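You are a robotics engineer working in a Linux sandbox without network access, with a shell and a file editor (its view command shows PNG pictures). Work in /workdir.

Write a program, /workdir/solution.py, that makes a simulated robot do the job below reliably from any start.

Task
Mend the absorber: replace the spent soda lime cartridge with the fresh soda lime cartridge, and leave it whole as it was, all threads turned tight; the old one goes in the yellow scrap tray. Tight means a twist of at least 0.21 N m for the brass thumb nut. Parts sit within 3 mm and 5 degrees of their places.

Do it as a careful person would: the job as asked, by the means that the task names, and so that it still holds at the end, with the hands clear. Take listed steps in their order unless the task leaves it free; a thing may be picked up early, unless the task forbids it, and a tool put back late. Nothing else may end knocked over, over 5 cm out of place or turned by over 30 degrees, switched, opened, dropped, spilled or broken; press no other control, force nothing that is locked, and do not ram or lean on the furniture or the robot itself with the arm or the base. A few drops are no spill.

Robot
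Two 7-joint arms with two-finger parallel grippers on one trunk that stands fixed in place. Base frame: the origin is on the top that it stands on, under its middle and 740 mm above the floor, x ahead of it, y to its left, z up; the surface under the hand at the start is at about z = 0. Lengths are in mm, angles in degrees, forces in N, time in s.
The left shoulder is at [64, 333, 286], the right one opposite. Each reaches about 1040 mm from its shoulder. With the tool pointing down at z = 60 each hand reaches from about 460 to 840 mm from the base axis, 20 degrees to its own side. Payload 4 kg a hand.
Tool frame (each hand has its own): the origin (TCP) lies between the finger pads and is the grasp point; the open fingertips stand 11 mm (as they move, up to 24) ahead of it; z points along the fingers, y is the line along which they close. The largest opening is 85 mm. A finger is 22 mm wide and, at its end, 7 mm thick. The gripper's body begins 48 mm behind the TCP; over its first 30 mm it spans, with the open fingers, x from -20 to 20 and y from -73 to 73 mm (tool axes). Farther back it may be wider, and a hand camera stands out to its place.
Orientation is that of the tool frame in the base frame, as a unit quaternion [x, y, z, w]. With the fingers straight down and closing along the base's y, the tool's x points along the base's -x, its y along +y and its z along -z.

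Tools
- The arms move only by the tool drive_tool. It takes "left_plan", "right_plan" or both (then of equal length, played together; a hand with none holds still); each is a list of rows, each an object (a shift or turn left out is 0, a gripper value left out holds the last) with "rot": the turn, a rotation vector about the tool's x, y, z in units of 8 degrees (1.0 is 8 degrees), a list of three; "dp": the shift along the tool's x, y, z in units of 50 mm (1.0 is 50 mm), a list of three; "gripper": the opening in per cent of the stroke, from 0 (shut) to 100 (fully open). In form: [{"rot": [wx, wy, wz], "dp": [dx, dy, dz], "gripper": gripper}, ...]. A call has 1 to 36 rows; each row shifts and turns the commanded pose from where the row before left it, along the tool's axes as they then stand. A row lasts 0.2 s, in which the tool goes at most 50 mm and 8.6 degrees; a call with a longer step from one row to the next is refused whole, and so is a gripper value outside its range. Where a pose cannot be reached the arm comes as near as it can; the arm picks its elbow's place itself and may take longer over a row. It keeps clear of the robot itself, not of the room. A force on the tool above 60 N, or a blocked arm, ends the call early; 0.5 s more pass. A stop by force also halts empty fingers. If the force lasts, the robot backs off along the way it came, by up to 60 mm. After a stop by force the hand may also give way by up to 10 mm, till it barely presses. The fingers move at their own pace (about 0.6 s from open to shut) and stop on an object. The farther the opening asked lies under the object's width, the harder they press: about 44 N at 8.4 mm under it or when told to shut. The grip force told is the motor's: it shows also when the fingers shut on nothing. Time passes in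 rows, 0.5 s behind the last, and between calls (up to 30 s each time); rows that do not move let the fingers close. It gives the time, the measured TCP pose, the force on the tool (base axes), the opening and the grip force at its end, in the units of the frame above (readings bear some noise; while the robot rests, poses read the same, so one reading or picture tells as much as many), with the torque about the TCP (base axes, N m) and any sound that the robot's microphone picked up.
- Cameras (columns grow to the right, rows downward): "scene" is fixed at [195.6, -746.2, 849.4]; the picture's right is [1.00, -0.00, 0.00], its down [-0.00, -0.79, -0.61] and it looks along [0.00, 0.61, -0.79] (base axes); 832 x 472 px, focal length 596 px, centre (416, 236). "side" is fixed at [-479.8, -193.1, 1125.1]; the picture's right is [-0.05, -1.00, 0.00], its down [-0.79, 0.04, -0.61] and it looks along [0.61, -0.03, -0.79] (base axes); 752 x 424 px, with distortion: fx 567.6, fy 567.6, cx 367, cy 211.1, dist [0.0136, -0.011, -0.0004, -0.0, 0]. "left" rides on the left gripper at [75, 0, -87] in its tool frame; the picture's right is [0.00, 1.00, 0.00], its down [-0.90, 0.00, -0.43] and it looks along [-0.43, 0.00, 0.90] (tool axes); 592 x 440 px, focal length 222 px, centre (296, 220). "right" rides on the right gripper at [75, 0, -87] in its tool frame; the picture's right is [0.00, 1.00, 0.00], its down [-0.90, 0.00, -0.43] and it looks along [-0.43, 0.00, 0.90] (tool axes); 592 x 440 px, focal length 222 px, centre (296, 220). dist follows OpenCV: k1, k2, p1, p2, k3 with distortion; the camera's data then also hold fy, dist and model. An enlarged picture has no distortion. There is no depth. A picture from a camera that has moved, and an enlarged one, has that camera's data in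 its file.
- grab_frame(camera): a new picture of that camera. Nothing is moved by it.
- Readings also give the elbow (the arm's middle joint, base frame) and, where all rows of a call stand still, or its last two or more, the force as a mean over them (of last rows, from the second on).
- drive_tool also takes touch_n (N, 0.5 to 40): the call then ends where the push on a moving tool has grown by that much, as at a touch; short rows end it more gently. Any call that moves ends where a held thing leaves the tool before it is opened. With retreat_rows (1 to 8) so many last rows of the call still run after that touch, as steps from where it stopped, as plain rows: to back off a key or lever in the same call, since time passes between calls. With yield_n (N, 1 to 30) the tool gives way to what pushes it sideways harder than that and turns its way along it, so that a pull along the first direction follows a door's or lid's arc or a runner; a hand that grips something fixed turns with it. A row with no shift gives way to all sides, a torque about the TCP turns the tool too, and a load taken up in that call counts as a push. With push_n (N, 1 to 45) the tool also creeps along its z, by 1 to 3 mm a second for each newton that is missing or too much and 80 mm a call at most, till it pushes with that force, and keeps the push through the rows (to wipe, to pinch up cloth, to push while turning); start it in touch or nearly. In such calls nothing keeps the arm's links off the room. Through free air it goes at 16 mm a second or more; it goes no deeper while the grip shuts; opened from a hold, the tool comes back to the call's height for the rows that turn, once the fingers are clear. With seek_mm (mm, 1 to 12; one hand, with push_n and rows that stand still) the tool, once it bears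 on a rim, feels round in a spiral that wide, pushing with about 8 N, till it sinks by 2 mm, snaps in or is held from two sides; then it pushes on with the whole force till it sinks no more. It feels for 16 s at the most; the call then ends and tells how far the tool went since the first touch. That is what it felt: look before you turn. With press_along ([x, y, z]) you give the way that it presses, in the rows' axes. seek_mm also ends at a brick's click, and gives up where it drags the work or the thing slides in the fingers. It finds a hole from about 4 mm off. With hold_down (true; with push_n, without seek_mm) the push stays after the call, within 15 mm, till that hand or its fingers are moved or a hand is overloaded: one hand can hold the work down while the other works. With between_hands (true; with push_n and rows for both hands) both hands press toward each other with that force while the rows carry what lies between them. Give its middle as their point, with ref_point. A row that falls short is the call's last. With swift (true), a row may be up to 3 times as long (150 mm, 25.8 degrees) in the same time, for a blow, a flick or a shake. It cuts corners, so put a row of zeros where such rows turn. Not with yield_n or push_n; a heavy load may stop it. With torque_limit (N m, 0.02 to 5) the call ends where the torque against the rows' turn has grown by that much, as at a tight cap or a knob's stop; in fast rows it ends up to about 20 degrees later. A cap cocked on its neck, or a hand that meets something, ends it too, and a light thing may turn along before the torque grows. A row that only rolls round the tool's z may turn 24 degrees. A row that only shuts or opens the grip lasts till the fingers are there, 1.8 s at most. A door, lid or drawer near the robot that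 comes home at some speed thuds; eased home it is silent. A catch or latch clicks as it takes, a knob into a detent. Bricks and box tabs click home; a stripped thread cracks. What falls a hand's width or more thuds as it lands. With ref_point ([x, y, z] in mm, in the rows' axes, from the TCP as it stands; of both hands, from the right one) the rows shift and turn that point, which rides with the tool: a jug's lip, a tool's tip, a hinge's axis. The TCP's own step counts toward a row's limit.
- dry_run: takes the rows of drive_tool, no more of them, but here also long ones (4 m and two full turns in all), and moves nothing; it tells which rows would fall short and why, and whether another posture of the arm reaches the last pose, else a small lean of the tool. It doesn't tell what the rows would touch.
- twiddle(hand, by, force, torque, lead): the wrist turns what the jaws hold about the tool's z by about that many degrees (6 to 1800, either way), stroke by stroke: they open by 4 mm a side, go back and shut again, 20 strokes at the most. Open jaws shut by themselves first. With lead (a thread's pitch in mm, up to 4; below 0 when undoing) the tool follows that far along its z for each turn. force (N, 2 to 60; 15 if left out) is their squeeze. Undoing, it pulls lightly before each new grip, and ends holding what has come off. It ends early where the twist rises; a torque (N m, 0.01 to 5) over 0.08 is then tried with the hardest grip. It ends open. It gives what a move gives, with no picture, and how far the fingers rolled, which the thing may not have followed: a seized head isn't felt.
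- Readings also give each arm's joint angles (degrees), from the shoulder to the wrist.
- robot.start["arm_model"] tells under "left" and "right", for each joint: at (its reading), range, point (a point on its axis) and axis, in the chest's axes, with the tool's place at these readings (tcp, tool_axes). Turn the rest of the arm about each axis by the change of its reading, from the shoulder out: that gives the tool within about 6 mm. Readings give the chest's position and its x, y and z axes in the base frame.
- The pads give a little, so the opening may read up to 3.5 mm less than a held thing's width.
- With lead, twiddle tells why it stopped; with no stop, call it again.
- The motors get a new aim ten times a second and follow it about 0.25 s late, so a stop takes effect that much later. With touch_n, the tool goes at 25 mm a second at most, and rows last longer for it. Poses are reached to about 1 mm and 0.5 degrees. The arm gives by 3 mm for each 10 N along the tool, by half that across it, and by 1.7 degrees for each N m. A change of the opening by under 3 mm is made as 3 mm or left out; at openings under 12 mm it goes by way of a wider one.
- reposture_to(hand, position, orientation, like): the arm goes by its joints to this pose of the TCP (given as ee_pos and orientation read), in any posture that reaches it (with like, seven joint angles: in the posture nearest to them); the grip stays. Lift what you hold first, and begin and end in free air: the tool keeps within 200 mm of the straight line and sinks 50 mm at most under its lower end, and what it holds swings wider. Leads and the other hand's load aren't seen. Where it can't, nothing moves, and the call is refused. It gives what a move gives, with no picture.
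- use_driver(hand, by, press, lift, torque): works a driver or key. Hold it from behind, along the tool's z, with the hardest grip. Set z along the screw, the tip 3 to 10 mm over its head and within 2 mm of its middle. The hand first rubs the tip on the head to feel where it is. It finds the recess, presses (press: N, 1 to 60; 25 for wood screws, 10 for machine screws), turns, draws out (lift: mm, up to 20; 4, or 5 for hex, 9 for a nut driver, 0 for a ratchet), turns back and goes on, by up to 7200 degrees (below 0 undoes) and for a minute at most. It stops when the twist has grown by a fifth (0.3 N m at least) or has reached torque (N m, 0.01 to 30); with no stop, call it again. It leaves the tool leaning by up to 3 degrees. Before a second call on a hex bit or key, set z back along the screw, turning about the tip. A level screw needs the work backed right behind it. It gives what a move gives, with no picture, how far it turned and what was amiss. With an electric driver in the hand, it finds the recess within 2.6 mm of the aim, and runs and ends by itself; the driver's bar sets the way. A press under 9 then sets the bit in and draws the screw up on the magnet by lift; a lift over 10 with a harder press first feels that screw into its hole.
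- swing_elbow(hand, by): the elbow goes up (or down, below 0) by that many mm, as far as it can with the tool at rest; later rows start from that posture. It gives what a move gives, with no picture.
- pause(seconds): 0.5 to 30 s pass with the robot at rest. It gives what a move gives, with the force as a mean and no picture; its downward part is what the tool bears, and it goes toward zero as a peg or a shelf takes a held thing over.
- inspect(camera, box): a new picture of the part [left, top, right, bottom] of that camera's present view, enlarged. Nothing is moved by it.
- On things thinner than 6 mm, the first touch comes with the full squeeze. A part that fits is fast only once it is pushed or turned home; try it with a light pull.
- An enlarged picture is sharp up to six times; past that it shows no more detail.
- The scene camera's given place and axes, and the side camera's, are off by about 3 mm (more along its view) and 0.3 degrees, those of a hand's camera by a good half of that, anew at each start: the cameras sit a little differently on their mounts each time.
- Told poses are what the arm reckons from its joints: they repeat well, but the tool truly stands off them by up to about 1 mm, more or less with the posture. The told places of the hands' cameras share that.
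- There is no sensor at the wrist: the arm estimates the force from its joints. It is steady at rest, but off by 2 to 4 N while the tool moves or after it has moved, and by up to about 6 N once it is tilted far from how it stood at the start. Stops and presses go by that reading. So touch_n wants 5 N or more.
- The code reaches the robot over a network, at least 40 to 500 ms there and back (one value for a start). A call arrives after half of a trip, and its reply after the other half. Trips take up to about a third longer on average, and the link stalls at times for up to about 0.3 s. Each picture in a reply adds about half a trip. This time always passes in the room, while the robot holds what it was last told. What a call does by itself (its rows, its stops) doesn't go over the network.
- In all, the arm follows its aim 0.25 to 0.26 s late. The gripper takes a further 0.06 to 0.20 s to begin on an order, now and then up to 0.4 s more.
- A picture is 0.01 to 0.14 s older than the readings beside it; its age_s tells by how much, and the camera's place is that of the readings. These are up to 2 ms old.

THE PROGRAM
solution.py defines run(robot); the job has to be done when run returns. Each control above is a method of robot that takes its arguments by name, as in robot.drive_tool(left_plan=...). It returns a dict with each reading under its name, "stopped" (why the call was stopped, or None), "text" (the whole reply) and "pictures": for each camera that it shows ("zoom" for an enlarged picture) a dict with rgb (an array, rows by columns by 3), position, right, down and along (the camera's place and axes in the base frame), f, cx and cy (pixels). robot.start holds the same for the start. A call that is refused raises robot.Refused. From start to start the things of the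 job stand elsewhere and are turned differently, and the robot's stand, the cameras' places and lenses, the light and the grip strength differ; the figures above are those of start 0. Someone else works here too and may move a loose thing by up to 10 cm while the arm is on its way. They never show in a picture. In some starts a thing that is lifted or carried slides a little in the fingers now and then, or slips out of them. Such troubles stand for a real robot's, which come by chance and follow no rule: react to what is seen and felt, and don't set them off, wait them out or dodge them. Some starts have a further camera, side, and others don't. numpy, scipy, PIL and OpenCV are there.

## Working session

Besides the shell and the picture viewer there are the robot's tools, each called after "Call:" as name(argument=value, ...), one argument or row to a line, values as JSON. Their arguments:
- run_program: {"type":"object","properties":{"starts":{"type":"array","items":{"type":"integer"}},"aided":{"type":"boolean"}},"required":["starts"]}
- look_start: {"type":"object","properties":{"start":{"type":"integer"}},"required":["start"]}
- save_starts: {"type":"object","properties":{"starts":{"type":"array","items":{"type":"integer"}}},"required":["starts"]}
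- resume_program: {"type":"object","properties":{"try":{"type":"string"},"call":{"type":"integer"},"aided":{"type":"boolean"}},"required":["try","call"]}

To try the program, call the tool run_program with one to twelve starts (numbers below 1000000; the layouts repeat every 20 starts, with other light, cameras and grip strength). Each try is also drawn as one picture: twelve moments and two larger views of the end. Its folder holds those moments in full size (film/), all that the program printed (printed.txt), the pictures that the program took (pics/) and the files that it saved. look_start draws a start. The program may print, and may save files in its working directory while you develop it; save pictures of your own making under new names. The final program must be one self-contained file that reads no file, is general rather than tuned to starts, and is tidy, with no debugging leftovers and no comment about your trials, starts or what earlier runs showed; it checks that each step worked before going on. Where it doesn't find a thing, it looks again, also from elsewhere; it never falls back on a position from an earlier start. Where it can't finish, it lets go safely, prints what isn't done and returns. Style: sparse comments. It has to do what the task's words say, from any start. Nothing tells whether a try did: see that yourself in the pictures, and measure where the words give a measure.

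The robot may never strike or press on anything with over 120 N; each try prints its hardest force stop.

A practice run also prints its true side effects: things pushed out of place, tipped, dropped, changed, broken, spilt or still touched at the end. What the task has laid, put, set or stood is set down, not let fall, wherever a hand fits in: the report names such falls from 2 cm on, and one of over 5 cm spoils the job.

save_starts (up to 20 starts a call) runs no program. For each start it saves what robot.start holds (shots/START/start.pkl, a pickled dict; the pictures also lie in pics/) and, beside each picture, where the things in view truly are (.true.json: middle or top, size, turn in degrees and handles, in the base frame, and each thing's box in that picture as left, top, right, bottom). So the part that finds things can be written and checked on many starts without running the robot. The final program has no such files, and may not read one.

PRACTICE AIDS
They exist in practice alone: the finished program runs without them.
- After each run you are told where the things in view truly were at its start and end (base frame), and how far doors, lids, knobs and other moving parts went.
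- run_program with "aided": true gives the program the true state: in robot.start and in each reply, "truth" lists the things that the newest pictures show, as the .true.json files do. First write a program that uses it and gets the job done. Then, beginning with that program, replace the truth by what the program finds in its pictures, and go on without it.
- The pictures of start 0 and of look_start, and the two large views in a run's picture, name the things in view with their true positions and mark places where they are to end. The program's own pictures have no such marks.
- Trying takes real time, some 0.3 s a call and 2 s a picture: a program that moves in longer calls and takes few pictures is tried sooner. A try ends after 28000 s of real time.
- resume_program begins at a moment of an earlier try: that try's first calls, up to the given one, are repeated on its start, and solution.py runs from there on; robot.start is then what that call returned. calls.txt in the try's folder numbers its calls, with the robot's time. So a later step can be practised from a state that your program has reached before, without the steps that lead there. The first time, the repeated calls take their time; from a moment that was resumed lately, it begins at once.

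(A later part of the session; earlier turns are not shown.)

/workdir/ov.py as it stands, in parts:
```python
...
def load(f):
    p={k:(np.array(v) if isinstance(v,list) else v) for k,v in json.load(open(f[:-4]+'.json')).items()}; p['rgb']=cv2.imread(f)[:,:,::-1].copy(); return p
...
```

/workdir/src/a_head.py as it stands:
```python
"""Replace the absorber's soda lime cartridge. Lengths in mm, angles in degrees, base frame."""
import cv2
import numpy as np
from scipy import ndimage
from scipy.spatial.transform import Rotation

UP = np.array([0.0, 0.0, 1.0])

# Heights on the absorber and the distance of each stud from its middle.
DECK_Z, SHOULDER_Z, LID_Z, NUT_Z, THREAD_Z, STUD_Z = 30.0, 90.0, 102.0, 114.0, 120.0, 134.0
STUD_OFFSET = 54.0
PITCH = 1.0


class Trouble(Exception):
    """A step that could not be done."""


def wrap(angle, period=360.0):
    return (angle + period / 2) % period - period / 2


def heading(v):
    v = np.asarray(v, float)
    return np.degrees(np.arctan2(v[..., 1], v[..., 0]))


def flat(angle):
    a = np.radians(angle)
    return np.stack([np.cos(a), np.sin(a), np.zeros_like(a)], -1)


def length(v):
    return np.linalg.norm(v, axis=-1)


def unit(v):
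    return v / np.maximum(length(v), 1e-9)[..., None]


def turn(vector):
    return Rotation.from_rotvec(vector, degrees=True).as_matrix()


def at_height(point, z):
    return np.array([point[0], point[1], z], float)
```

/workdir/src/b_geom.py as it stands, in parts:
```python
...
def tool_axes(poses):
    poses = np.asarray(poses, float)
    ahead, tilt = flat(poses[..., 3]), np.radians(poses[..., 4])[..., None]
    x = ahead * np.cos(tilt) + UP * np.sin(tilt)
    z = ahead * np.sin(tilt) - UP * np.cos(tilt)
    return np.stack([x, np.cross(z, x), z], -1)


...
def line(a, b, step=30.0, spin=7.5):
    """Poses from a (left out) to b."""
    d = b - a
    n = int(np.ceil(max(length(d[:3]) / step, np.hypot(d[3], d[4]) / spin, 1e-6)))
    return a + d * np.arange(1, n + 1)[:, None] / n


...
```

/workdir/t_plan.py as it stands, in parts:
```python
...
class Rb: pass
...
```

Call:
run_program(
  starts=[1,16,14,21,36,34],
  aided=true,
)

```text
start 1: the program crashed; ended at 0 s after 0 calls; force stops 0; side effects: none; picture: runs/007_start1/film.png
truly, at the start (base frame, mm): fresh soda lime cartridge middle [131.0, 117.0, 34.0], turned 43.0 degrees; seal ring middle [172.0, -83.0, 96.0], turned -45.0 degrees; clamp lid middle [172.0, -83.0, 116.0], turned -45.0 degrees; brass thumb nut middle [134.0, -45.0, 121.0], turned -45.0 degrees; brass thumb nut middle [210.0, -121.0, 121.0], turned -45.0 degrees; spent soda lime cartridge middle [172.0, -83.0, 64.0], turned -45.0 degrees; yellow scrap tray top [377.0, -224.0, 4.0], turned -50.0 degrees; leaflet middle [449.0, 35.0, 133.0], turned -63.0 degrees; scrap tray middle [377.0, -224.0, 15.0], turned -50.0 degrees; leaflet middle [603.0, 349.0, 133.0], turned 135.0 degrees
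truly, at the end (base frame, mm): fresh soda lime cartridge middle [131.0, 117.0, 34.0], turned 43.0 degrees; seal ring middle [172.0, -83.0, 96.0], turned -45.0 degrees; clamp lid middle [172.0, -83.0, 116.0], turned -45.0 degrees; brass thumb nut middle [134.0, -45.0, 121.0], turned -45.0 degrees; brass thumb nut middle [210.0, -121.0, 121.0], turned -45.0 degrees; spent soda lime cartridge middle [172.0, -83.0, 64.0], turned -45.0 degrees; yellow scrap tray top [377.0, -224.0, 4.0], turned -50.0 degrees; leaflet middle [449.0, 35.0, 133.0], turned -63.0 degrees; scrap tray middle [377.0, -224.0, 15.0], turned -50.0 degrees; leaflet middle [603.0, 349.0, 133.0], turned 135.0 degrees
Traceback (most recent call last):
  File "solution.py", line 354, in run
    b.follow(b.route(park, hand_spheres(85), TRUNK + a.shapes(), floor=400)); show(b, 'parked')
    ~~~~~~~~^^^^^^^^^^^^^^^^^^^^^^^^^^^^^^^^^^^^^^^^^^^^^^^^^^^^^^^^^^^^^^^^
  File "solution.py", line 276, in follow
    rows = self.rows_through(np.atleast_2d(poses))
  File "solution.py", line 250, in rows_through
    for point, axes in zip(poses[:, :3], tool_axes(poses)):
                                         ~~~~~~~~~^^^^^^^
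  File "solution.py", line 89, in tool_axes
    ahead, tilt = flat(poses[..., 3]), np.radians(poses[..., 4])[..., None]
                       ~~~~~^^^^^^^^
IndexError: index 3 is out of bounds for axis 1 with size 1

start 16: the program ran to its end; ended at 936 s after 278 calls; force stops 0; side effects: none; picture: runs/007_start16/film.png
truly, at the start (base frame, mm): fresh soda lime cartridge middle [104.0, 115.0, 34.0], turned 160.0 degrees; seal ring middle [172.0, -83.0, 96.0], turned -45.0 degrees; clamp lid middle [172.0, -83.0, 116.0], turned -45.0 degrees; brass thumb nut middle [134.0, -45.0, 121.0], turned -45.0 degrees; brass thumb nut middle [210.0, -121.0, 121.0], turned -45.0 degrees; spent soda lime cartridge middle [172.0, -83.0, 64.0], turned -45.0 degrees; yellow scrap tray top [335.0, -230.0, 4.0], turned -32.0 degrees; leaflet middle [463.0, 95.0, 133.0], turned -49.0 degrees; scrap tray middle [335.0, -230.0, 15.0], turned -32.0 degrees
truly, at the end (base frame, mm): fresh soda lime cartridge middle [171.0, -84.0, 67.0], turned -110.0 degrees; seal ring middle [400.0, -65.0, 6.0], turned -49.0 degrees; clamp lid middle [88.0, -3.0, 18.0], turned 51.0 degrees; brass thumb nut middle [134.0, -45.0, 121.0], turned 175.0 degrees; brass thumb nut middle [210.0, -121.0, 121.0], turned -177.0 degrees; spent soda lime cartridge middle [338.0, -226.0, 38.0], turned -42.0 degrees; yellow scrap tray top [331.0, -237.0, 4.0], turned -29.0 degrees; scrap tray middle [331.0, -237.0, 15.0], turned -29.0 degrees; leaflet middle [463.0, 95.0, 133.0], turned -49.0 degrees
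6.7 gf=46.8 F=[-1.8 -1.4  1.7] Mz=0.17 q3=-13.4 stopped in row 19 (left hand): the force on the tool changed by as much as was asked; the commanded pose now lies on the row's line, as far along as the tool got
     nut_start [([134.0, -45.0, 121.0], 175.0, 0), ([210.0, -121.0, 127.0], -177.0, 0)]
turn None t=676.4 pose=[ 210.8 -121.7  147.5 -221.8   -0.1] w=26.7 gf=29.4 F=[ 2.3 -1.6 -3.1] Mz=0.06 q3=-84.3 
     nut_turned [([134.0, -45.0, 121.0], 175.0, 0), ([210.0, -121.0, 127.0], -116.0, 0)]
turn None t=689.4 pose=[ 209.6 -120.1  146.4 -221.5   -0. ] w=26.7 gf=28.5 F=[-3.3 -0.6  0.9] Mz=0.14 q3=-74.8 
turn None t=702.7 pose=[ 209.7 -120.4  146.3 -221.5    0. ] w=26.7 gf=27.9 F=[-3.7  0.3  0.3] Mz=-0.04 q3=-71.7 
turn None t=715.8 pose=[ 209.9 -120.7  145.1 -221.5    0.1] w=27.3 gf=28.8 F=[-2.2  1.8  0.2] Mz=0.04 q3=-67.8 
turn None t=727.9 pose=[ 210.  -120.7  144.8 -221.3    0.1] w=26.7 gf=28.8 F=[-1.2  2.   1.3] Mz=0.0 q3=-68.2 
turn None t=739.9 pose=[ 210.3 -121.   143.8 -221.5   -0.3] w=26.7 gf=28.9 F=[-1.2 -0.3  0.4] Mz=-0.03 q3=-67.8 
     nut_turned [([134.0, -45.0, 121.0], 175.0, 0), ([210.0, -121.0, 122.0], -176.0, 0)]
twiddle 0.3 t=775.1 pose=[ 211.1 -121.   142.5 -193.8   -0.2] w=41.2 gf=0.0 F=[ 0.1  0.1 -0.2] Mz=0.0 q3=-55.3 fingers rolled: 352.0 | strokes: 4 | stopped: the twist at the wrist rose to the torque asked for
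     nut_tight [([134.0, -45.0, 121.0], 175.0, 0), ([210.0, -121.0, 121.0], -177.0, 0)]
twiddle 0.4 t=787.6 pose=[ 211.5 -121.1  142.4 -195.3   -0.2] w=41.2 gf=0.1 F=[-0.3 -0.2  0.7] Mz=0.17 q3=-55.4 fingers rolled: 2.0 | strokes: 2 | stopped: the twist at the wrist rose to the torque asked for
     nut_tight [([134.0, -45.0, 121.0], 175.0, 0), ([210.0, -121.0, 121.0], -177.0, 0)]
twiddle 0.5 t=801.8 pose=[ 211.1 -121.8  142.2 -227.1   -0.2] w=41.5 gf=0.1 F=[0.4 0.3 1. ] Mz=0.0 q3=-62.5 fingers rolled: 29.0 | strokes: 2 | stopped: the twist at the wrist rose to the torque asked for
     nut_tight [([134.0, -45.0, 121.0], 175.0, 0), ([210.0, -121.0, 121.0], -177.0, 0)]
twiddle 0.7 t=869.6 pose=[ 210.1 -120.8  142.4 -227.1    0.1] w=41.2 gf=0.1 F=[1.5 0.3 0.3] Mz=0.0 q3=-57.7 fingers rolled: 720.0 | strokes: 5
     nut_tight [([134.0, -45.0, 121.0], 175.0, 0), ([210.0, -121.0, 121.0], -177.0, 0)]
twiddle 1 t=934.0 pose=[ 210.8 -119.8  143.  -227.6    0. ] w=41.2 gf=0.1 F=[ 0.6 -0.5  1. ] Mz=-0.03 q3=-56.9 fingers rolled: 720.0 | strokes: 5
     nut_tight [([134.0, -45.0, 121.0], 175.0, 0), ([210.0, -121.0, 121.0], -177.0, 0)]

start 14: the program ran to its end; ended at 869 s after 271 calls; force stops 0; side effects: none; picture: runs/007_start14/film.png
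truly, at the start (base frame, mm): fresh soda lime cartridge middle [117.0, 122.0, 34.0], turned -176.0 degrees; seal ring middle [172.0, -83.0, 96.0], turned -45.0 degrees; clamp lid middle [172.0, -83.0, 116.0], turned -45.0 degrees; brass thumb nut middle [134.0, -45.0, 121.0], turned -45.0 degrees; brass thumb nut middle [210.0, -121.0, 121.0], turned -45.0 degrees; spent soda lime cartridge middle [172.0, -83.0, 64.0], turned -45.0 degrees; yellow scrap tray top [316.0, -299.0, 4.0], turned -35.0 degrees; leaflet middle [414.0, 55.0, 133.0], turned -44.0 degrees; leaflet middle [603.0, 349.0, 133.0], turned 135.0 degrees; scrap tray middle [316.0, -299.0, 15.0], turned -35.0 degrees
truly, at the end (base frame, mm): fresh soda lime cartridge middle [172.0, -82.0, 64.0], turned -87.0 degrees; seal ring middle [172.0, -83.0, 96.0], turned -45.0 degrees; clamp lid middle [86.0, -10.0, 25.0], turned 42.0 degrees; brass thumb nut middle [134.0, -45.0, 121.0], turned -125.0 degrees; brass thumb nut middle [210.0, -121.0, 121.0], turned -178.0 degrees; spent soda lime cartridge middle [316.0, -299.0, 38.0], turned -45.0 degrees; yellow scrap tray top [316.0, -299.0, 4.0], turned -35.0 degrees; scrap tray middle [316.0, -299.0, 15.0], turned -35.0 degrees; leaflet middle [414.0, 55.0, 133.0], turned -44.0 degrees
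8 pose=[ 209.5 -120.3  145.8 -221.9    0.2] w=26.6 gf=21.3 F=[-2.6 -1.1 -0.9] Mz=-0.08 q3=-70.5 hardest press of base, trunk or arm so far: 104 N | stops so far: 2
turn None t=649.0 pose=[ 210.  -120.8  145.1 -221.8   -0. ] w=27.4 gf=20.7 F=[-3.1  0.1  1.3] Mz=-0.03 q3=-70.2 hardest press of base, trunk or arm so far: 104 N | stops so far: 2
turn None t=660.9 pose=[ 210.1 -120.9  144.5 -221.8   -0.1] w=26.6 gf=21.2 F=[-3.  -0.6  1.8] Mz=-0.17 q3=-70.7 hardest press of base, trunk or arm so far: 104 N | stops so far: 2
turn None t=672.5 pose=[ 210.  -120.9  143.6 -221.7    0.1] w=26.6 gf=21.1 F=[-2.6  0.1  1.3] Mz=-0.09 q3=-71.0 hardest press of base, trunk or arm so far: 104 N | stops so far: 2
     nut_turned [([134.0, -45.0, 121.0], -125.0, 0), ([210.0, -121.0, 122.0], -177.0, 0)]
twiddle 0.3 t=706.4 pose=[ 209.8 -120.9  143.1 -194.6   -0.5] w=41.1 gf=0.0 F=[0.  0.6 1.8] Mz=-0.1 q3=-56.9 hardest press of base, trunk or arm so far: 104 N | stops so far: 2 | fingers rolled: 352.0 | strokes: 4 | stopped: the twist at the wrist rose to the torque asked for
     nut_tight [([134.0, -45.0, 121.0], -125.0, 0), ([210.0, -121.0, 121.0], -178.0, 0)]
twiddle 0.4 t=718.0 pose=[ 210.3 -120.9  143.2 -196.1   -0.5] w=41.1 gf=0.1 F=[0.1 0.9 1.9] Mz=-0.18 q3=-57.1 hardest press of base, trunk or arm so far: 104 N | stops so far: 2 | fingers rolled: 1.0 | strokes: 2 | stopped: the twist at the wrist rose to the torque asked for
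     nut_tight [([134.0, -45.0, 121.0], -125.0, 0), ([210.0, -121.0, 121.0], -178.0, 0)]
twiddle 0.5 t=733.9 pose=[ 210.3 -120.8  143.2 -197.2   -0.1] w=41.4 gf=0.1 F=[1.2 0.2 1.3] Mz=-0.04 q3=-56.3 hardest press of base, trunk or arm so far: 104 N | stops so far: 2 | fingers rolled: 58.0 | strokes: 2 | stopped: the twist at the wrist rose to the torque asked for
     nut_tight [([134.0, -45.0, 121.0], -125.0, 0), ([210.0, -121.0, 121.0], -178.0, 0)]
twiddle 0.7 t=801.8 pose=[ 209.7 -120.4  143.3 -195.6    0.3] w=41.1 gf=0.1 F=[0.5 0.  0.7] Mz=-0.11 q3=-50.4 hardest press of base, trunk or arm so far: 104 N | stops so far: 2 | fingers rolled: 720.0 | strokes: 5
     nut_tight [([134.0, -45.0, 121.0], -125.0, 0), ([210.0, -121.0, 121.0], -178.0, 0)]
twiddle 1 t=867.7 pose=[ 210.7 -120.8  144.3 -194.6    0.3] w=41.1 gf=0.0 F=[ 0.4 -0.1  1.3] Mz=-0.04 q3=-48.9 hardest press of base, trunk or arm so far: 104 N | stops so far: 2 | fingers rolled: 720.0 | strokes: 5
     nut_tight [([134.0, -45.0, 121.0], -125.0, 0), ([210.0, -121.0, 121.0], -178.0, 0)]

start 21: the program ran to its end; ended at 949 s after 277 calls; force stops 0; side effects: none; picture: runs/007_start21/film.png
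truly, at the start (base frame, mm): fresh soda lime cartridge middle [131.0, 117.0, 34.0], turned 43.0 degrees; seal ring middle [172.0, -83.0, 96.0], turned -45.0 degrees; clamp lid middle [172.0, -83.0, 116.0], turned -45.0 degrees; brass thumb nut middle [134.0, -45.0, 121.0], turned -45.0 degrees; brass thumb nut middle [210.0, -121.0, 121.0], turned -45.0 degrees; spent soda lime cartridge middle [172.0, -83.0, 64.0], turned -45.0 degrees; yellow scrap tray top [377.0, -224.0, 4.0], turned -50.0 degrees; leaflet middle [449.0, 35.0, 133.0], turned -63.0 degrees; leaflet middle [603.0, 349.0, 133.0], turned 135.0 degrees; scrap tray middle [377.0, -224.0, 15.0], turned -50.0 degrees
truly, at the end (base frame, mm): fresh soda lime cartridge middle [172.0, -83.0, 68.0], turned 132.0 degrees; seal ring middle [172.0, -82.0, 100.0], turned -44.0 degrees; clamp lid middle [86.0, -3.0, 18.0], turned 48.0 degrees; brass thumb nut middle [134.0, -45.0, 121.0], turned 175.0 degrees; brass thumb nut middle [210.0, -121.0, 121.0], turned -178.0 degrees; spent soda lime cartridge middle [377.0, -223.0, 38.0], turned -45.0 degrees; yellow scrap tray top [377.0, -224.0, 4.0], turned -50.0 degrees; scrap tray middle [377.0, -224.0, 15.0], turned -50.0 degrees; leaflet middle [449.0, 35.0, 133.0], turned -63.0 degrees
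.4 -1.9 -1.3] Mz=-0.03 q3=5.6 stopped in row 18 (left hand): the force on the tool changed by as much as was asked; the commanded pose now lies on the row's line, as far along as the tool got
     nut_start [([134.0, -45.0, 121.0], 175.0, 0), ([210.0, -121.0, 127.0], -177.0, 0)]
turn None t=684.1 pose=[ 210.2 -122.   151.2 -221.7   -0.3] w=26.8 gf=27.8 F=[ 0.3 -1.1 -4.5] Mz=-0.01 q3=-70.2 
     nut_turned [([134.0, -45.0, 121.0], 175.0, 0), ([210.0, -121.0, 127.0], -117.0, 0)]
turn None t=697.2 pose=[ 208.5 -120.   146.2 -221.8    0.2] w=26.8 gf=27.1 F=[-3.8 -0.4 -0.9] Mz=-0.07 q3=-70.0 
turn None t=709.6 pose=[ 209.4 -120.9  146.8 -221.8   -0. ] w=26.8 gf=26.4 F=[-5.3 -0.6 -0.7] Mz=-0.17 q3=-70.3 
turn None t=722.4 pose=[ 209.1 -120.7  145.4 -221.7    0.1] w=26.8 gf=26.6 F=[-3.9 -0.8 -1.3] Mz=-0.01 q3=-66.1 
turn None t=735.4 pose=[ 209.2 -120.8  144.9 -221.5    0. ] w=26.8 gf=26.5 F=[-4.3 -0.1 -1.8] Mz=-0.14 q3=-62.7 
turn None t=749.0 pose=[ 209.3 -120.8  143.8 -221.6    0.3] w=27.2 gf=27.4 F=[-5.2  1.1 -2.2] Mz=-0.06 q3=-58.5 
     nut_turned [([134.0, -45.0, 121.0], 175.0, 0), ([210.0, -121.0, 122.0], -176.0, 0)]
twiddle 0.3 t=784.7 pose=[ 210.2 -121.1  142.4 -194.5   -0.5] w=41.2 gf=0.1 F=[-0.1  1.  -1.7] Mz=-0.12 q3=-47.7 fingers rolled: 351.0 | strokes: 4 | stopped: the twist at the wrist rose to the torque asked for
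     nut_tight [([134.0, -45.0, 121.0], 175.0, 0), ([210.0, -121.0, 121.0], -178.0, 0)]
twiddle 0.4 t=797.1 pose=[ 210.6 -121.2  142.3 -196.2   -0.5] w=41.2 gf=0.0 F=[-0.3 -0.6 -2.2] Mz=-0.09 q3=-48.1 fingers rolled: 1.0 | strokes: 2 | stopped: the twist at the wrist rose to the torque asked for
     nut_tight [([134.0, -45.0, 121.0], 175.0, 0), ([210.0, -121.0, 121.0], -178.0, 0)]
twiddle 0.5 t=811.0 pose=[ 210.3 -121.6  142.4 -225.2   -0.6] w=41.2 gf=0.1 F=[ 0.1  0.4 -0.4] Mz=-0.14 q3=-55.2 fingers rolled: 29.0 | strokes: 2 | stopped: the twist at the wrist rose to the torque asked for
     nut_tight [([134.0, -45.0, 121.0], 175.0, 0), ([210.0, -121.0, 121.0], -178.0, 0)]
twiddle 0.7 t=879.0 pose=[ 208.9 -120.7  143.5 -224.7   -0.4] w=41.2 gf=0.0 F=[-0.1 -0.1 -1.5] Mz=-0.05 q3=-55.0 fingers rolled: 720.0 | strokes: 5
     nut_tight [([134.0, -45.0, 121.0], 175.0, 0), ([210.0, -121.0, 121.0], -178.0, 0)]
twiddle 1 t=946.9 pose=[ 209.4 -121.1  144.5 -222.5   -0.7] w=41.2 gf=0.1 F=[-0.3  0.6 -1.4] Mz=-0.02 q3=-54.0 fingers rolled: 720.0 | strokes: 5
     nut_tight [([134.0, -45.0, 121.0], 175.0, 0), ([210.0, -121.0, 121.0], -178.0, 0)]

start 36: the program crashed; ended at 0 s after 0 calls; force stops 0; side effects: none; picture: runs/007_start36/film.png
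truly, at the start (base frame, mm): fresh soda lime cartridge middle [104.0, 115.0, 34.0], turned 160.0 degrees; seal ring middle [172.0, -83.0, 96.0], turned -45.0 degrees; clamp lid middle [172.0, -83.0, 116.0], turned -45.0 degrees; brass thumb nut middle [134.0, -45.0, 121.0], turned -45.0 degrees; brass thumb nut middle [210.0, -121.0, 121.0], turned -45.0 degrees; spent soda lime cartridge middle [172.0, -83.0, 64.0], turned -45.0 degrees; yellow scrap tray top [335.0, -230.0, 4.0], turned -32.0 degrees; leaflet middle [463.0, 95.0, 133.0], turned -49.0 degrees; scrap tray middle [335.0, -230.0, 15.0], turned -32.0 degrees; leaflet middle [603.0, 349.0, 133.0], turned 135.0 degrees
truly, at the end (base frame, mm): fresh soda lime cartridge middle [104.0, 115.0, 34.0], turned 160.0 degrees; seal ring middle [172.0, -83.0, 96.0], turned -45.0 degrees; clamp lid middle [172.0, -83.0, 116.0], turned -45.0 degrees; brass thumb nut middle [134.0, -45.0, 121.0], turned -45.0 degrees; brass thumb nut middle [210.0, -121.0, 121.0], turned -45.0 degrees; spent soda lime cartridge middle [172.0, -83.0, 64.0], turned -45.0 degrees; yellow scrap tray top [335.0, -230.0, 4.0], turned -32.0 degrees; leaflet middle [463.0, 95.0, 133.0], turned -49.0 degrees; scrap tray middle [335.0, -230.0, 15.0], turned -32.0 degrees; leaflet middle [603.0, 349.0, 133.0], turned 135.0 degrees
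Traceback (most recent call last):
  File "solution.py", line 354, in run
    b.follow(b.route(park, hand_spheres(85), TRUNK + a.shapes(), floor=400)); show(b, 'parked')
    ~~~~~~~~^^^^^^^^^^^^^^^^^^^^^^^^^^^^^^^^^^^^^^^^^^^^^^^^^^^^^^^^^^^^^^^^
  File "solution.py", line 276, in follow
    rows = self.rows_through(np.atleast_2d(poses))
  File "solution.py", line 250, in rows_through
    for point, axes in zip(poses[:, :3], tool_axes(poses)):
                                         ~~~~~~~~~^^^^^^^
  File "solution.py", line 89, in tool_axes
    ahead, tilt = flat(poses[..., 3]), np.radians(poses[..., 4])[..., None]
                       ~~~~~^^^^^^^^
IndexError: index 3 is out of bounds for axis 1 with size 1

start 34: the program crashed; ended at 0 s after 0 calls; force stops 0; side effects: none; picture: runs/007_start34/film.png
truly, at the start (base frame, mm): fresh soda lime cartridge middle [117.0, 122.0, 34.0], turned -176.0 degrees; seal ring middle [172.0, -83.0, 96.0], turned -45.0 degrees; clamp lid middle [172.0, -83.0, 116.0], turned -45.0 degrees; brass thumb nut middle [134.0, -45.0, 121.0], turned -45.0 degrees; brass thumb nut middle [210.0, -121.0, 121.0], turned -45.0 degrees; spent soda lime cartridge middle [172.0, -83.0, 64.0], turned -45.0 degrees; yellow scrap tray top [316.0, -299.0, 4.0], turned -35.0 degrees; leaflet middle [414.0, 55.0, 133.0], turned -44.0 degrees; scrap tray middle [316.0, -299.0, 15.0], turned -35.0 degrees
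truly, at the end (base frame, mm): fresh soda lime cartridge middle [117.0, 122.0, 34.0], turned -176.0 degrees; seal ring middle [172.0, -83.0, 96.0], turned -45.0 degrees; clamp lid middle [172.0, -83.0, 116.0], turned -45.0 degrees; brass thumb nut middle [134.0, -45.0, 121.0], turned -45.0 degrees; brass thumb nut middle [210.0, -121.0, 121.0], turned -45.0 degrees; spent soda lime cartridge middle [172.0, -83.0, 64.0], turned -45.0 degrees; yellow scrap tray top [316.0, -299.0, 4.0], turned -35.0 degrees; leaflet middle [414.0, 55.0, 133.0], turned -44.0 degrees; scrap tray middle [316.0, -299.0, 15.0], turned -35.0 degrees
Traceback (most recent call last):
  File "solution.py", line 354, in run
    b.follow(b.route(park, hand_spheres(85), TRUNK + a.shapes(), floor=400)); show(b, 'parked')
    ~~~~~~~~^^^^^^^^^^^^^^^^^^^^^^^^^^^^^^^^^^^^^^^^^^^^^^^^^^^^^^^^^^^^^^^^
  File "solution.py", line 276, in follow
    rows = self.rows_through(np.atleast_2d(poses))
  File "solution.py", line 250, in rows_through
    for point, axes in zip(poses[:, :3], tool_axes(poses)):
                                         ~~~~~~~~~^^^^^^^
  File "solution.py", line 89, in tool_axes
    ahead, tilt = flat(poses[..., 3]), np.radians(poses[..., 4])[..., None]
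                       ~~~~~^^^^^^^^
IndexError: index 3 is out of bounds for axis 1 with size 1
```

```bash
cd /workdir; sed -e 's/hardest press of base, trunk or arm so far/HP/; s/stopped in row \([0-9]*\) (left hand): the force on the tool changed by as much as was asked.*/STOP row \1/; s/the force on the tool changed by as much as was asked/TOUCH/' runs/007_start14/printed.txt | grep -v "^turn None" | cut -c1-190 | head -n 64; ls runs/007_start14 | head -30 | tr '\n' ' '
```

```text
parked t=4.4 pose=[  59.8 -670.5  399.7 -247.4    0.1] w=85.1 gf=0.0 F=[ 1.2 -1.   1. ] Mz=0.14 q3=66.9 
over t=9.4 pose=[172.2 -82.5 379.9 -74.9  -0.2] w=85.1 gf=0.0 F=[ 1.2 -0.1 -0.3] Mz=-0.05 q3=8.2 
cal t=14.2 pose=[ 173.1  -82.2  229.3 -194.7   -0.1] w=85.1 gf=0.1 F=[0.1 0.6 0.5] Mz=-0.03 q3=-11.4 
cal t=22.2 pose=[173.2 -82.6 229.8  45.2   0. ] w=85.1 gf=0.1 F=[0.  0.6 0. ] Mz=-0.11 q3=41.6 
cal t=27.1 pose=[172.9 -82.6 229.4 -74.7  -0.2] w=85.1 gf=0.0 F=[ 0.9  0.3 -0.2] Mz=-0.18 q3=12.7 
  touch stopped in row 10 (left hand): the arm was blocked (forearm on the robot's body); the commanded pose is now the measured one t=36.2 pose=[  68.1 -127.4   27.6   46.8    1.3] w=23.7 g
tip 24 24.019683532262412
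STOP stopped in row 1 (left hand): the arm was blocked (forearm on the robot's body); the commanded pose is now the measured one
  touch STOP row 5
tip 56 19.617516187219742
at nut t=52.2 pose=[ 133.4  -44.7  140.9 -229.    -0.1] w=37.7 gf=0.0 F=[ 0.9  0.4 -0.6] Mz=-0.02 q3=-22.8 HP: 104 N | stops so far: 2
turn t=58.0 pose=[133.5 -44.4 141.4  71.2   0.1] w=27.4 gf=23.5 F=[ 1.8  0.4 -0.6] Mz=-0.08 q3=57.2 HP: 104 N | stops so far: 2
turn t=69.8 pose=[133.6 -45.3 141.6  71.2   0.1] w=27.4 gf=25.2 F=[-0.8  0.9  1.8] Mz=-0.03 q3=56.4 HP: 104 N | stops so far: 2
turn t=81.4 pose=[133.4 -45.2 141.7  71.2  -0.2] w=27.4 gf=24.6 F=[-1.7 -0.2 -1.3] Mz=-0.15 q3=56.7 HP: 104 N | stops so far: 2
turn t=92.8 pose=[133.7 -44.9 142.8  71.4  -0.3] w=27.4 gf=24.9 F=[-0.4  2.2  1.5] Mz=-0.1 q3=56.9 HP: 104 N | stops so far: 2
turn t=104.3 pose=[133.4 -44.9 143.5  71.   -0.1] w=26.6 gf=25.0 F=[0.1 2.4 1.9] Mz=-0.1 q3=56.8 HP: 104 N | stops so far: 2
turn t=115.8 pose=[133.2 -45.  144.2  71.2  -0.1] w=26.6 gf=25.2 F=[-0.2  0.5  2.9] Mz=-0.15 q3=55.9 HP: 104 N | stops so far: 2
     nut_turned [([134.0, -45.0, 126.0], -64.0, 0), ([210.0, -121.0, 121.0], -45.0, 0)]
pull STOP row 5
turn t=130.4 pose=[133.4 -44.9 147.7  71.4   0.1] w=27.4 gf=25.4 F=[-2.5  0.7  2.6] Mz=-0.17 q3=55.8 HP: 104 N | stops so far: 2
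     nut_turned [([134.0, -45.0, 127.0], -124.0, 0), ([210.0, -121.0, 121.0], -45.0, 0)]
pull STOP row 5
turn t=144.3 pose=[133.3 -45.4 147.   71.4  -0. ] w=27.4 gf=25.0 F=[-3.4 -1.3 -0.3] Mz=-0.09 q3=54.8 HP: 104 N | stops so far: 2
     nut_turned [([134.0, -44.0, 127.0], 176.0, 0), ([210.0, -121.0, 121.0], -45.0, 0)]
pull None t=146.0 pose=[133.4 -45.2 152.7  71.4   0.4] w=27.4 gf=25.0 F=[ 0.2 -0.1 -1.7] Mz=-0.16 q3=55.9 HP: 104 N | stops so far: 2
lifted t=147.8 pose=[133.8 -44.4 179.3  71.    0.2] w=27.4 gf=25.2 F=[ 0.7 -0.2 -1.7] Mz=-0.12 q3=57.7 HP: 104 N | stops so far: 2
     nut_held [([134.0, -43.0, 160.0], 176.0, 0), ([210.0, -121.0, 121.0], -45.0, 0)]
  touch STOP row 6
     nut_table [([63.0, -121.0, 8.0], 146.0, 0), ([210.0, -121.0, 121.0], -45.0, 0)]
     nut_table_far [([63.0, -121.0, 8.0], 146.0, 0), ([210.0, -121.0, 121.0], -45.0, 0)]
at nut t=168.6 pose=[ 210.5 -121.5  141.2 -221.7   -0.4] w=37.7 gf=0.0 F=[ 0.6 -0.1  0.5] Mz=-0.05 q3=-23.3 HP: 104 N | stops so far: 2
turn t=174.4 pose=[ 209.9 -121.5  141.6   78.6   -0.2] w=27.4 gf=23.1 F=[-3.1  0.2 -0.1] Mz=-0.03 q3=56.8 HP: 104 N | stops so far: 2
turn t=186.0 pose=[ 209.7 -121.9  142.    78.3   -0.2] w=27.4 gf=24.1 F=[-2.6  0.5  1.6] Mz=-0.22 q3=56.4 HP: 104 N | stops so far: 2
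turn t=197.9 pose=[ 210.  -120.9  142.6   78.7   -0.2] w=27.4 gf=25.2 F=[-2.4  0.8  2.3] Mz=-0.16 q3=56.9 HP: 104 N | stops so far: 2
turn t=209.5 pose=[ 209.9 -121.3  143.4   78.6   -0.1] w=26.6 gf=25.2 F=[-2.5 -0.3  2.6] Mz=-0.09 q3=57.0 HP: 104 N | stops so far: 2
turn t=221.1 pose=[ 210.  -121.3  143.2   78.4    0.1] w=26.6 gf=25.0 F=[-1.8  1.   2. ] Mz=-0.17 q3=56.6 HP: 104 N | stops so far: 2
turn t=232.7 pose=[ 209.7 -121.7  144.3   78.6    0.1] w=26.6 gf=26.1 F=[-2.4  1.9  2.2] Mz=-0.06 q3=56.5 HP: 104 N | stops so far: 2
     nut_turned [([63.0, -121.0, 8.0], 146.0, 0), ([210.0, -121.0, 126.0], -56.0, 0)]
pull STOP row 5
turn t=247.1 pose=[ 209.7 -121.5  147.9   78.6   -0.2] w=27.4 gf=25.6 F=[-1.6 -2.   2.3] Mz=-0.08 q3=56.3 HP: 104 N | stops so far: 2
     nut_turned [([63.0, -121.0, 8.0], 146.0, 0), ([210.0, -121.0, 127.0], -117.0, 0)]
pull STOP row 5
turn t=261.3 pose=[ 209.9 -121.4  146.8   79.     0.1] w=27.4 gf=25.6 F=[-2.5 -2.4  0.2] Mz=-0.21 q3=56.2 HP: 104 N | stops so far: 2
     nut_turned [([63.0, -121.0, 8.0], 146.0, 0), ([210.0, -121.0, 128.0], -176.0, 0)]
pull None t=263.0 pose=[ 210.  -121.5  152.1   78.7    0.2] w=27.4 gf=25.8 F=[ 0.4 -0.6 -1.3] Mz=-0.18 q3=56.3 HP: 104 N | stops so far: 2
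lifted t=264.8 pose=[ 210.6 -120.9  179.8   78.7    0.2] w=27.4 gf=25.5 F=[0.8 1.1 0. ] Mz=-0.25 q3=57.7 HP: 104 N | stops so far: 2
     nut_held [([63.0, -121.0, 8.0], 146.0, 0), ([211.0, -120.0, 161.0], -177.0, 0)]
  touch None t=271.3 pose=[ 27.5 -85.5  29.   48.3   0.2] w=27.4 gf=25.7 F=[ 0.7 -0.9  0.5] Mz=-0.13 q3=26.6 HP: 104 N | stops so far: 2
     nut_table [([63.0, -121.0, 8.0], 146.0, 0), ([28.0, -85.0, 8.0], 153.0, 0)]
     nut_table_far [([63.0, -121.0, 8.0], 146.0, 0), ([28.0, -85.0, 8.0], 153.0, 0)]
     lid_on [([172.0, -83.0, 117.0], -46.0, 0)]
lid gripped t=282.6 pose=[171.6 -83.  140.5 -44.9   0.1] w=24.1 gf=42.5 F=[1.3 0.1 3.4] Mz=-0.11 q3=14.8 HP: 104 N | stops so far: 2
     lid_held0 [([172.0, -83.0, 117.0], -46.0, 0)]
lid lifted None t=285.7 pose=[171.4 -82.9 184.7 -44.9   0.2] w=24.1 gf=41.9 F=[ 0.9  0.3 -1.5] Mz=-0.12 q3=15.2 HP: 104 N | stops so far: 2
     lid_held [([171.0, -83.0, 161.0], -46.0, 0)]
  touch None t=302.6 pose=[68.6 20.  84.6 44.9 -0.8] w=23.7 gf=40.0 F=[ 7.7  2.1 30.2] Mz=-0.2 q3=24.2 HP: 104 N | stops so far: 2
     lid_table [([86.0, -10.0, 25.0], 42.0, 118)]
     lid_table_far [([86.0, -10.0, 25.0], 42.0, 118)]
     ring_on [([172.0, -83.0, 96.0], -45.0, 0)]
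ring gripped t=317.6 pose=[172.7 -82.8 112.  -45.2  -0.1] w=55.9 gf=16.7 F=[-0.3 -0.1  0.7] Mz=-0.09 q3=14.7 HP: 104 N | stops so far: 2
     ring_held0 [([172.0, -82.0, 96.0], -45.0, 0)]
ring lifted None t=319.8 pose=[171.9 -82.8 132.1 -45.2  -0.1] w=55.9 gf=16.7 F=[ 0.  -0.3 -0.1] Mz=-0.06 q3=15.1 HP: 104 N | stops so far: 2
     ring_held [([172.0, -83.0, 156.0], -45.0, 0)]
  touch STOP row 6
calls.txt film film.png pics printed.txt solution.py x000_wide.pkl x001_over.pkl x002_cal.pkl x003_cal.pkl x004_cal.pkl x005_nut_on.pkl x006_nut_turned.pkl x007_nut_turned.pkl x008_nut_turned.pkl x009_nut_held.pkl x010_nut_table.pkl x011_nut_table_far.pkl x012_nut_on.pkl x013_nut_turned.pkl x014_nut_turned.pkl x015_nut_turned.pkl x016_nut_held.pkl x017_nut_table.pkl x018_nut_table_far.pkl x019_lid_on.pkl x020_lid_held0.pkl x021_lid_held.pkl x022_lid_table.pkl x023_lid_table_far.pkl 
```

View /workdir/runs/007_start14/film.png

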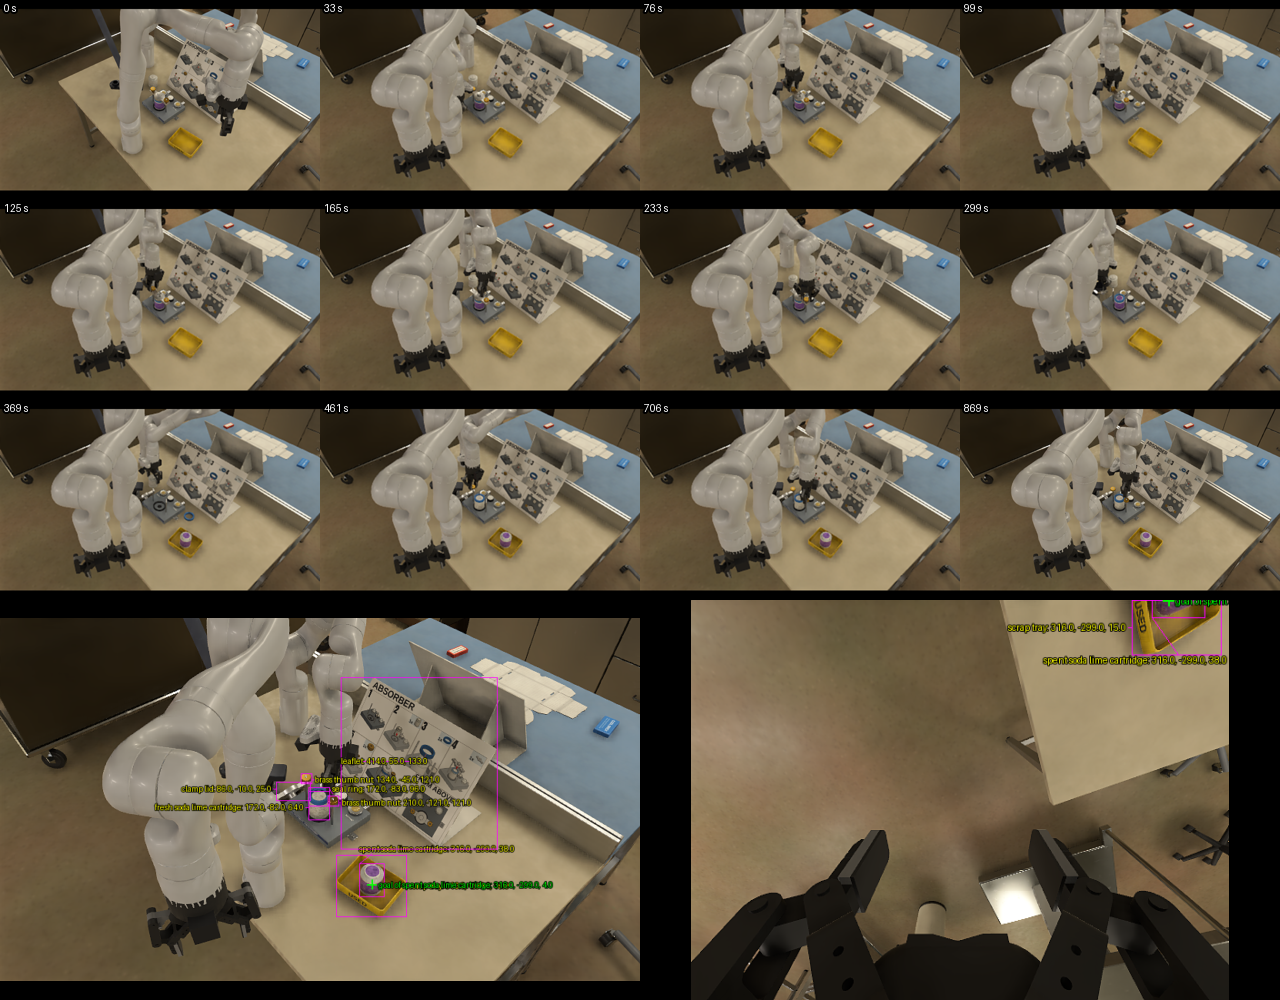

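```bash
cd /workdir; cat > t_ik.py <<'E'
from t_plan import *
rb=Rb(); rb.start=pickle.load(open('shots/18/start.pkl','rb')); M=rb.start['arm_model']['left']
P=np.array(M['point'])+rb.start['chest position']; AX=np.array(M['axis']); Q0=np.array(M['at']); TCP=np.array(M['tcp'])+rb.start['chest position']; R0=np.array(M['tool_axes']).T
def fk(q):
    R=np.eye(3); t=np.zeros(3); ps=[];ax=[]
    for p,a,d in zip(P,AX,q-Q0):
        ps.append(R@p+t); ax.append(R@a); S=turn(a*d); t=t+R@(p-S@p); R=R@S
    return np.array(ps),np.array(ax),R@TCP+t,R@R0
def track(q,poses,W=np.ones(7),k=0):
    for ps in poses:
        Rg=tool_axes(ps)
        for it in range(3):
            p,a,x,R=fk(q); J=np.vstack([np.cross(a,x-p).T/1000,a.T])
            e=np.r_[(ps[:3]-x)/1000,Rotation.from_matrix(Rg@R.T).as_rotvec()]
            q=q+np.degrees(W*(J.T@np.linalg.solve(J*W@J.T+1e-6*np.eye(6),e)))
    return q
q=np.array([65.8,29.3,-7.,54.3,3.6,96.6,18.5]); print(fk(q)[2], fk(q)[0][3])
a=np.array([242.1,-153.1,380,-90,0]); b=np.array([302.4,-154.1,199.5,0,0]); c=np.array([302.4,-154.1,199.5,-90,0])
for W in (np.ones(7),np.array([1,1,1,1,2,2,2.]),np.array([.5,1,1,1,1,1,1])):
    q1=track(q,line(a,b,10,3),W); q2=track(q1,line(b,c,10,3),W); print(q1,q2)
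print('want [70.6 36.5 13.3 75.6 -8.8 69.1 -56.7] [57.7 36.6 -9.8 75.4 6.3 68.3 22.3]')
q=track(q,line(a,np.array([133.4,-44.7,141,-229,0]),10,3)); print(q)
for y in (-150,-79,0,71): print(y, track(q,line(np.array([133.4,-44.7,141,-229,0]),np.array([133.4,-44.7,141,y,0]),10,3)))
E
python3 t_ik.py; for s in 16 21; do sed -e 's/stopped in row \([0-9]*\) (left hand): the force on the tool changed by as much as was asked.*/STOP row \1/; s/the force on the tool changed by as much as was asked/TOUCH/' runs/007_start$s/printed.txt | grep -v "^turn\|nut_turned\|twiddle\|nut_tight" | cut -c1-150 | sed -n '7,8p;34,200p' | grep -v "nut_table\|lid_"; break; done
```

```text
[ 242.4 -152.9  379.9] [149.1 145.  653. ]
[ 70.5  36.4  12.9  75.7  -8.2  68.8 -57.1] [58.2 36.8 -9.2 75.1  5.9 68.6 22.3]
[ 66.4  36.2   5.6  75.5  -3.5  68.4 -60.6] [59.  36.7 -7.6 75.1  4.9 68.5 23.1]
[ 69.8  36.3  11.7  75.7  -7.4  68.7 -57.7] [59.2 36.7 -7.3 75.1  4.7 68.5 23.2]
want [70.6 36.5 13.3 75.6 -8.8 69.1 -56.7] [57.7 36.6 -9.8 75.4 6.3 68.3 22.3]
[ 51.1  27.8 -38.1 111.9  22.9  47.8 127.4]
-150 [ 66.   23.8 -17.  112.4   9.6  45.1  61.7]
-79 [ 79.6  22.5   1.2 112.9  -0.7  44.6   1. ]
0 [ 94.8  23.1  21.4 113.5 -11.6  45.4 -66.9]
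71 [ 108.3   25.8   40.2  114.   -22.2   48.  -126.7]
tip 24 24.019683532262412
  touch STOP row 11
     ring_on [([171.0, -83.0, 96.0], -45.0, 0)]
ring gripped t=354.7 pose=[171.9 -82.6 112.1 -44.9   0. ] w=56.1 gf=17.1 F=[0.8 0.9 0.2] Mz=0.02 q3=13.8 
     ring_held0 [([172.0, -83.0, 96.0], -45.0, 0)]
ring lifted None t=357.5 pose=[172.2 -82.8 132.6 -44.8   0. ] w=56.1 gf=17.8 F=[ 1.2  1.2 -0.6] Mz=-0.1 q3=14.2 
     ring_held [([172.0, -83.0, 156.0], -45.0, 0)]
  touch STOP row 3
     ring_table [([334.0, -122.0, 6.0], -47.0, 0)]
     old_on [([172.0, -83.0, 64.0], -45.0, 0)]
old gripped t=379.1 pose=[171.6 -82.8  81.8 -45.   -0.3] w=56.1 gf=40.8 F=[1.  1.1 1.4] Mz=0.13 q3=12.0 
     old_held0 [([172.0, -83.0, 64.0], -45.0, 0)]
old lifted None t=381.8 pose=[172.1 -83.5 102.5 -45.   -0.3] w=56.1 gf=40.6 F=[ 0.2  1.7 -1.2] Mz=-0.08 q3=12.5 
     old_held [([173.0, -84.0, 184.0], -45.0, 0)]
  touch STOP row 8
     old_tray [([335.0, -229.0, 38.0], -45.0, 0)]
     new_far [([104.0, 115.0, 34.0], 160.0, 0)]
     new_table [([104.0, 115.0, 34.0], 160.0, 0)]
new gripped t=420.3 pose=[ 104.2  113.9   52.6 -135.    -0.1] w=55.5 gf=37.2 F=[1.2 0.9 0.1] Mz=0.15 q3=-85.9 
     new_held [([104.0, 115.0, 73.0], 160.0, 0)]
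     new_over [([172.0, -83.0, 89.0], -110.0, 0)]
  touch STOP row 11
     new_on [([172.0, -83.0, 68.0], -110.0, 0)]
     ring_table [([334.0, -122.0, 6.0], -47.0, 0)]
ring gripped t=451.8 pose=[ 338.2 -122.1   21.8  -45.    -0.2] w=53.6 gf=0.1 F=[1.8 1.2 0. ] Mz=0.02 q3=-58.1 
     ring_over [([400.0, -65.0, 6.0], -49.0, 0)]
  touch None t=464.7 pose=[171.3 -84.7 111.  -45.   -0. ] w=53.9 gf=1.7 F=[ 0.3 -0.7  4.7] Mz=0.08 q3=-64.9 
     ring_on [([400.0, -65.0, 6.0], -49.0, 0)]
lid gripped t=480.1 pose=[65.5 23.  73.3 45.   0.1] w=14.9 gf=0.0 F=[ 1.  -0.1  0.6] Mz=0.04 q3=-25.5 
  touch None t=499.4 pose=[172.4 -83.4 135.9 -44.9   0. ] w=14.9 gf=0.1 F=[-0.1  0.3  0.5] Mz=0.06 q3=-43.5 
nut gripped t=511.9 pose=[  62.6 -122.4   26.7   41.2    0.1] w=27.3 gf=46.2 F=[1.2 0.1 1.6] Mz=0.0 q3=-17.5 
     nut_over [([135.0, -43.0, 165.0], 175.0, 0), ([27.0, -85.0, 8.0], 153.0, 0)]
over stud t=517.2 pose=[133.6 -44.9 164.5  71.3  -0. ] w=27.3 gf=46.3 F=[0.1 0.4 0.8] Mz=-0.02 q3=-16.1 
     nut_over [([134.0, -43.0, 146.0], 176.0, 0), ([27.0, -85.0, 8.0], 153.0, 0)]
  touch STOP row 20
     nut_start [([134.0, -45.0, 127.0], 176.0, 0), ([27.0, -85.0, 8.0], 153.0, 0)]
nut gripped t=657.1 pose=[ 27.3 -87.   28.3  48.5   0. ] w=26.7 gf=46.4 F=[-0.8  0.1  0.7] Mz=0.1 q3=-27.6 
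     nut_over [([134.0, -45.0, 121.0], 175.0, 0), ([210.0, -121.0, 166.0], -177.0, 0)]
over stud t=663.9 pose=[ 210.6 -121.1  165.4   78.4   -0. ] w=26.7 gf=45.9 F=[0.1 0.2 0.6] Mz=0.11 q3=-14.0 
     nut_over [([134.0, -45.0, 121.0], 175.0, 0), ([211.0, -120.0, 145.0], -177.0, 0)]
  touch STOP row 19
     nut_start [([134.0, -45.0, 121.0], 175.0, 0), ([210.0, -121.0, 127.0], -177.0, 0)]
```

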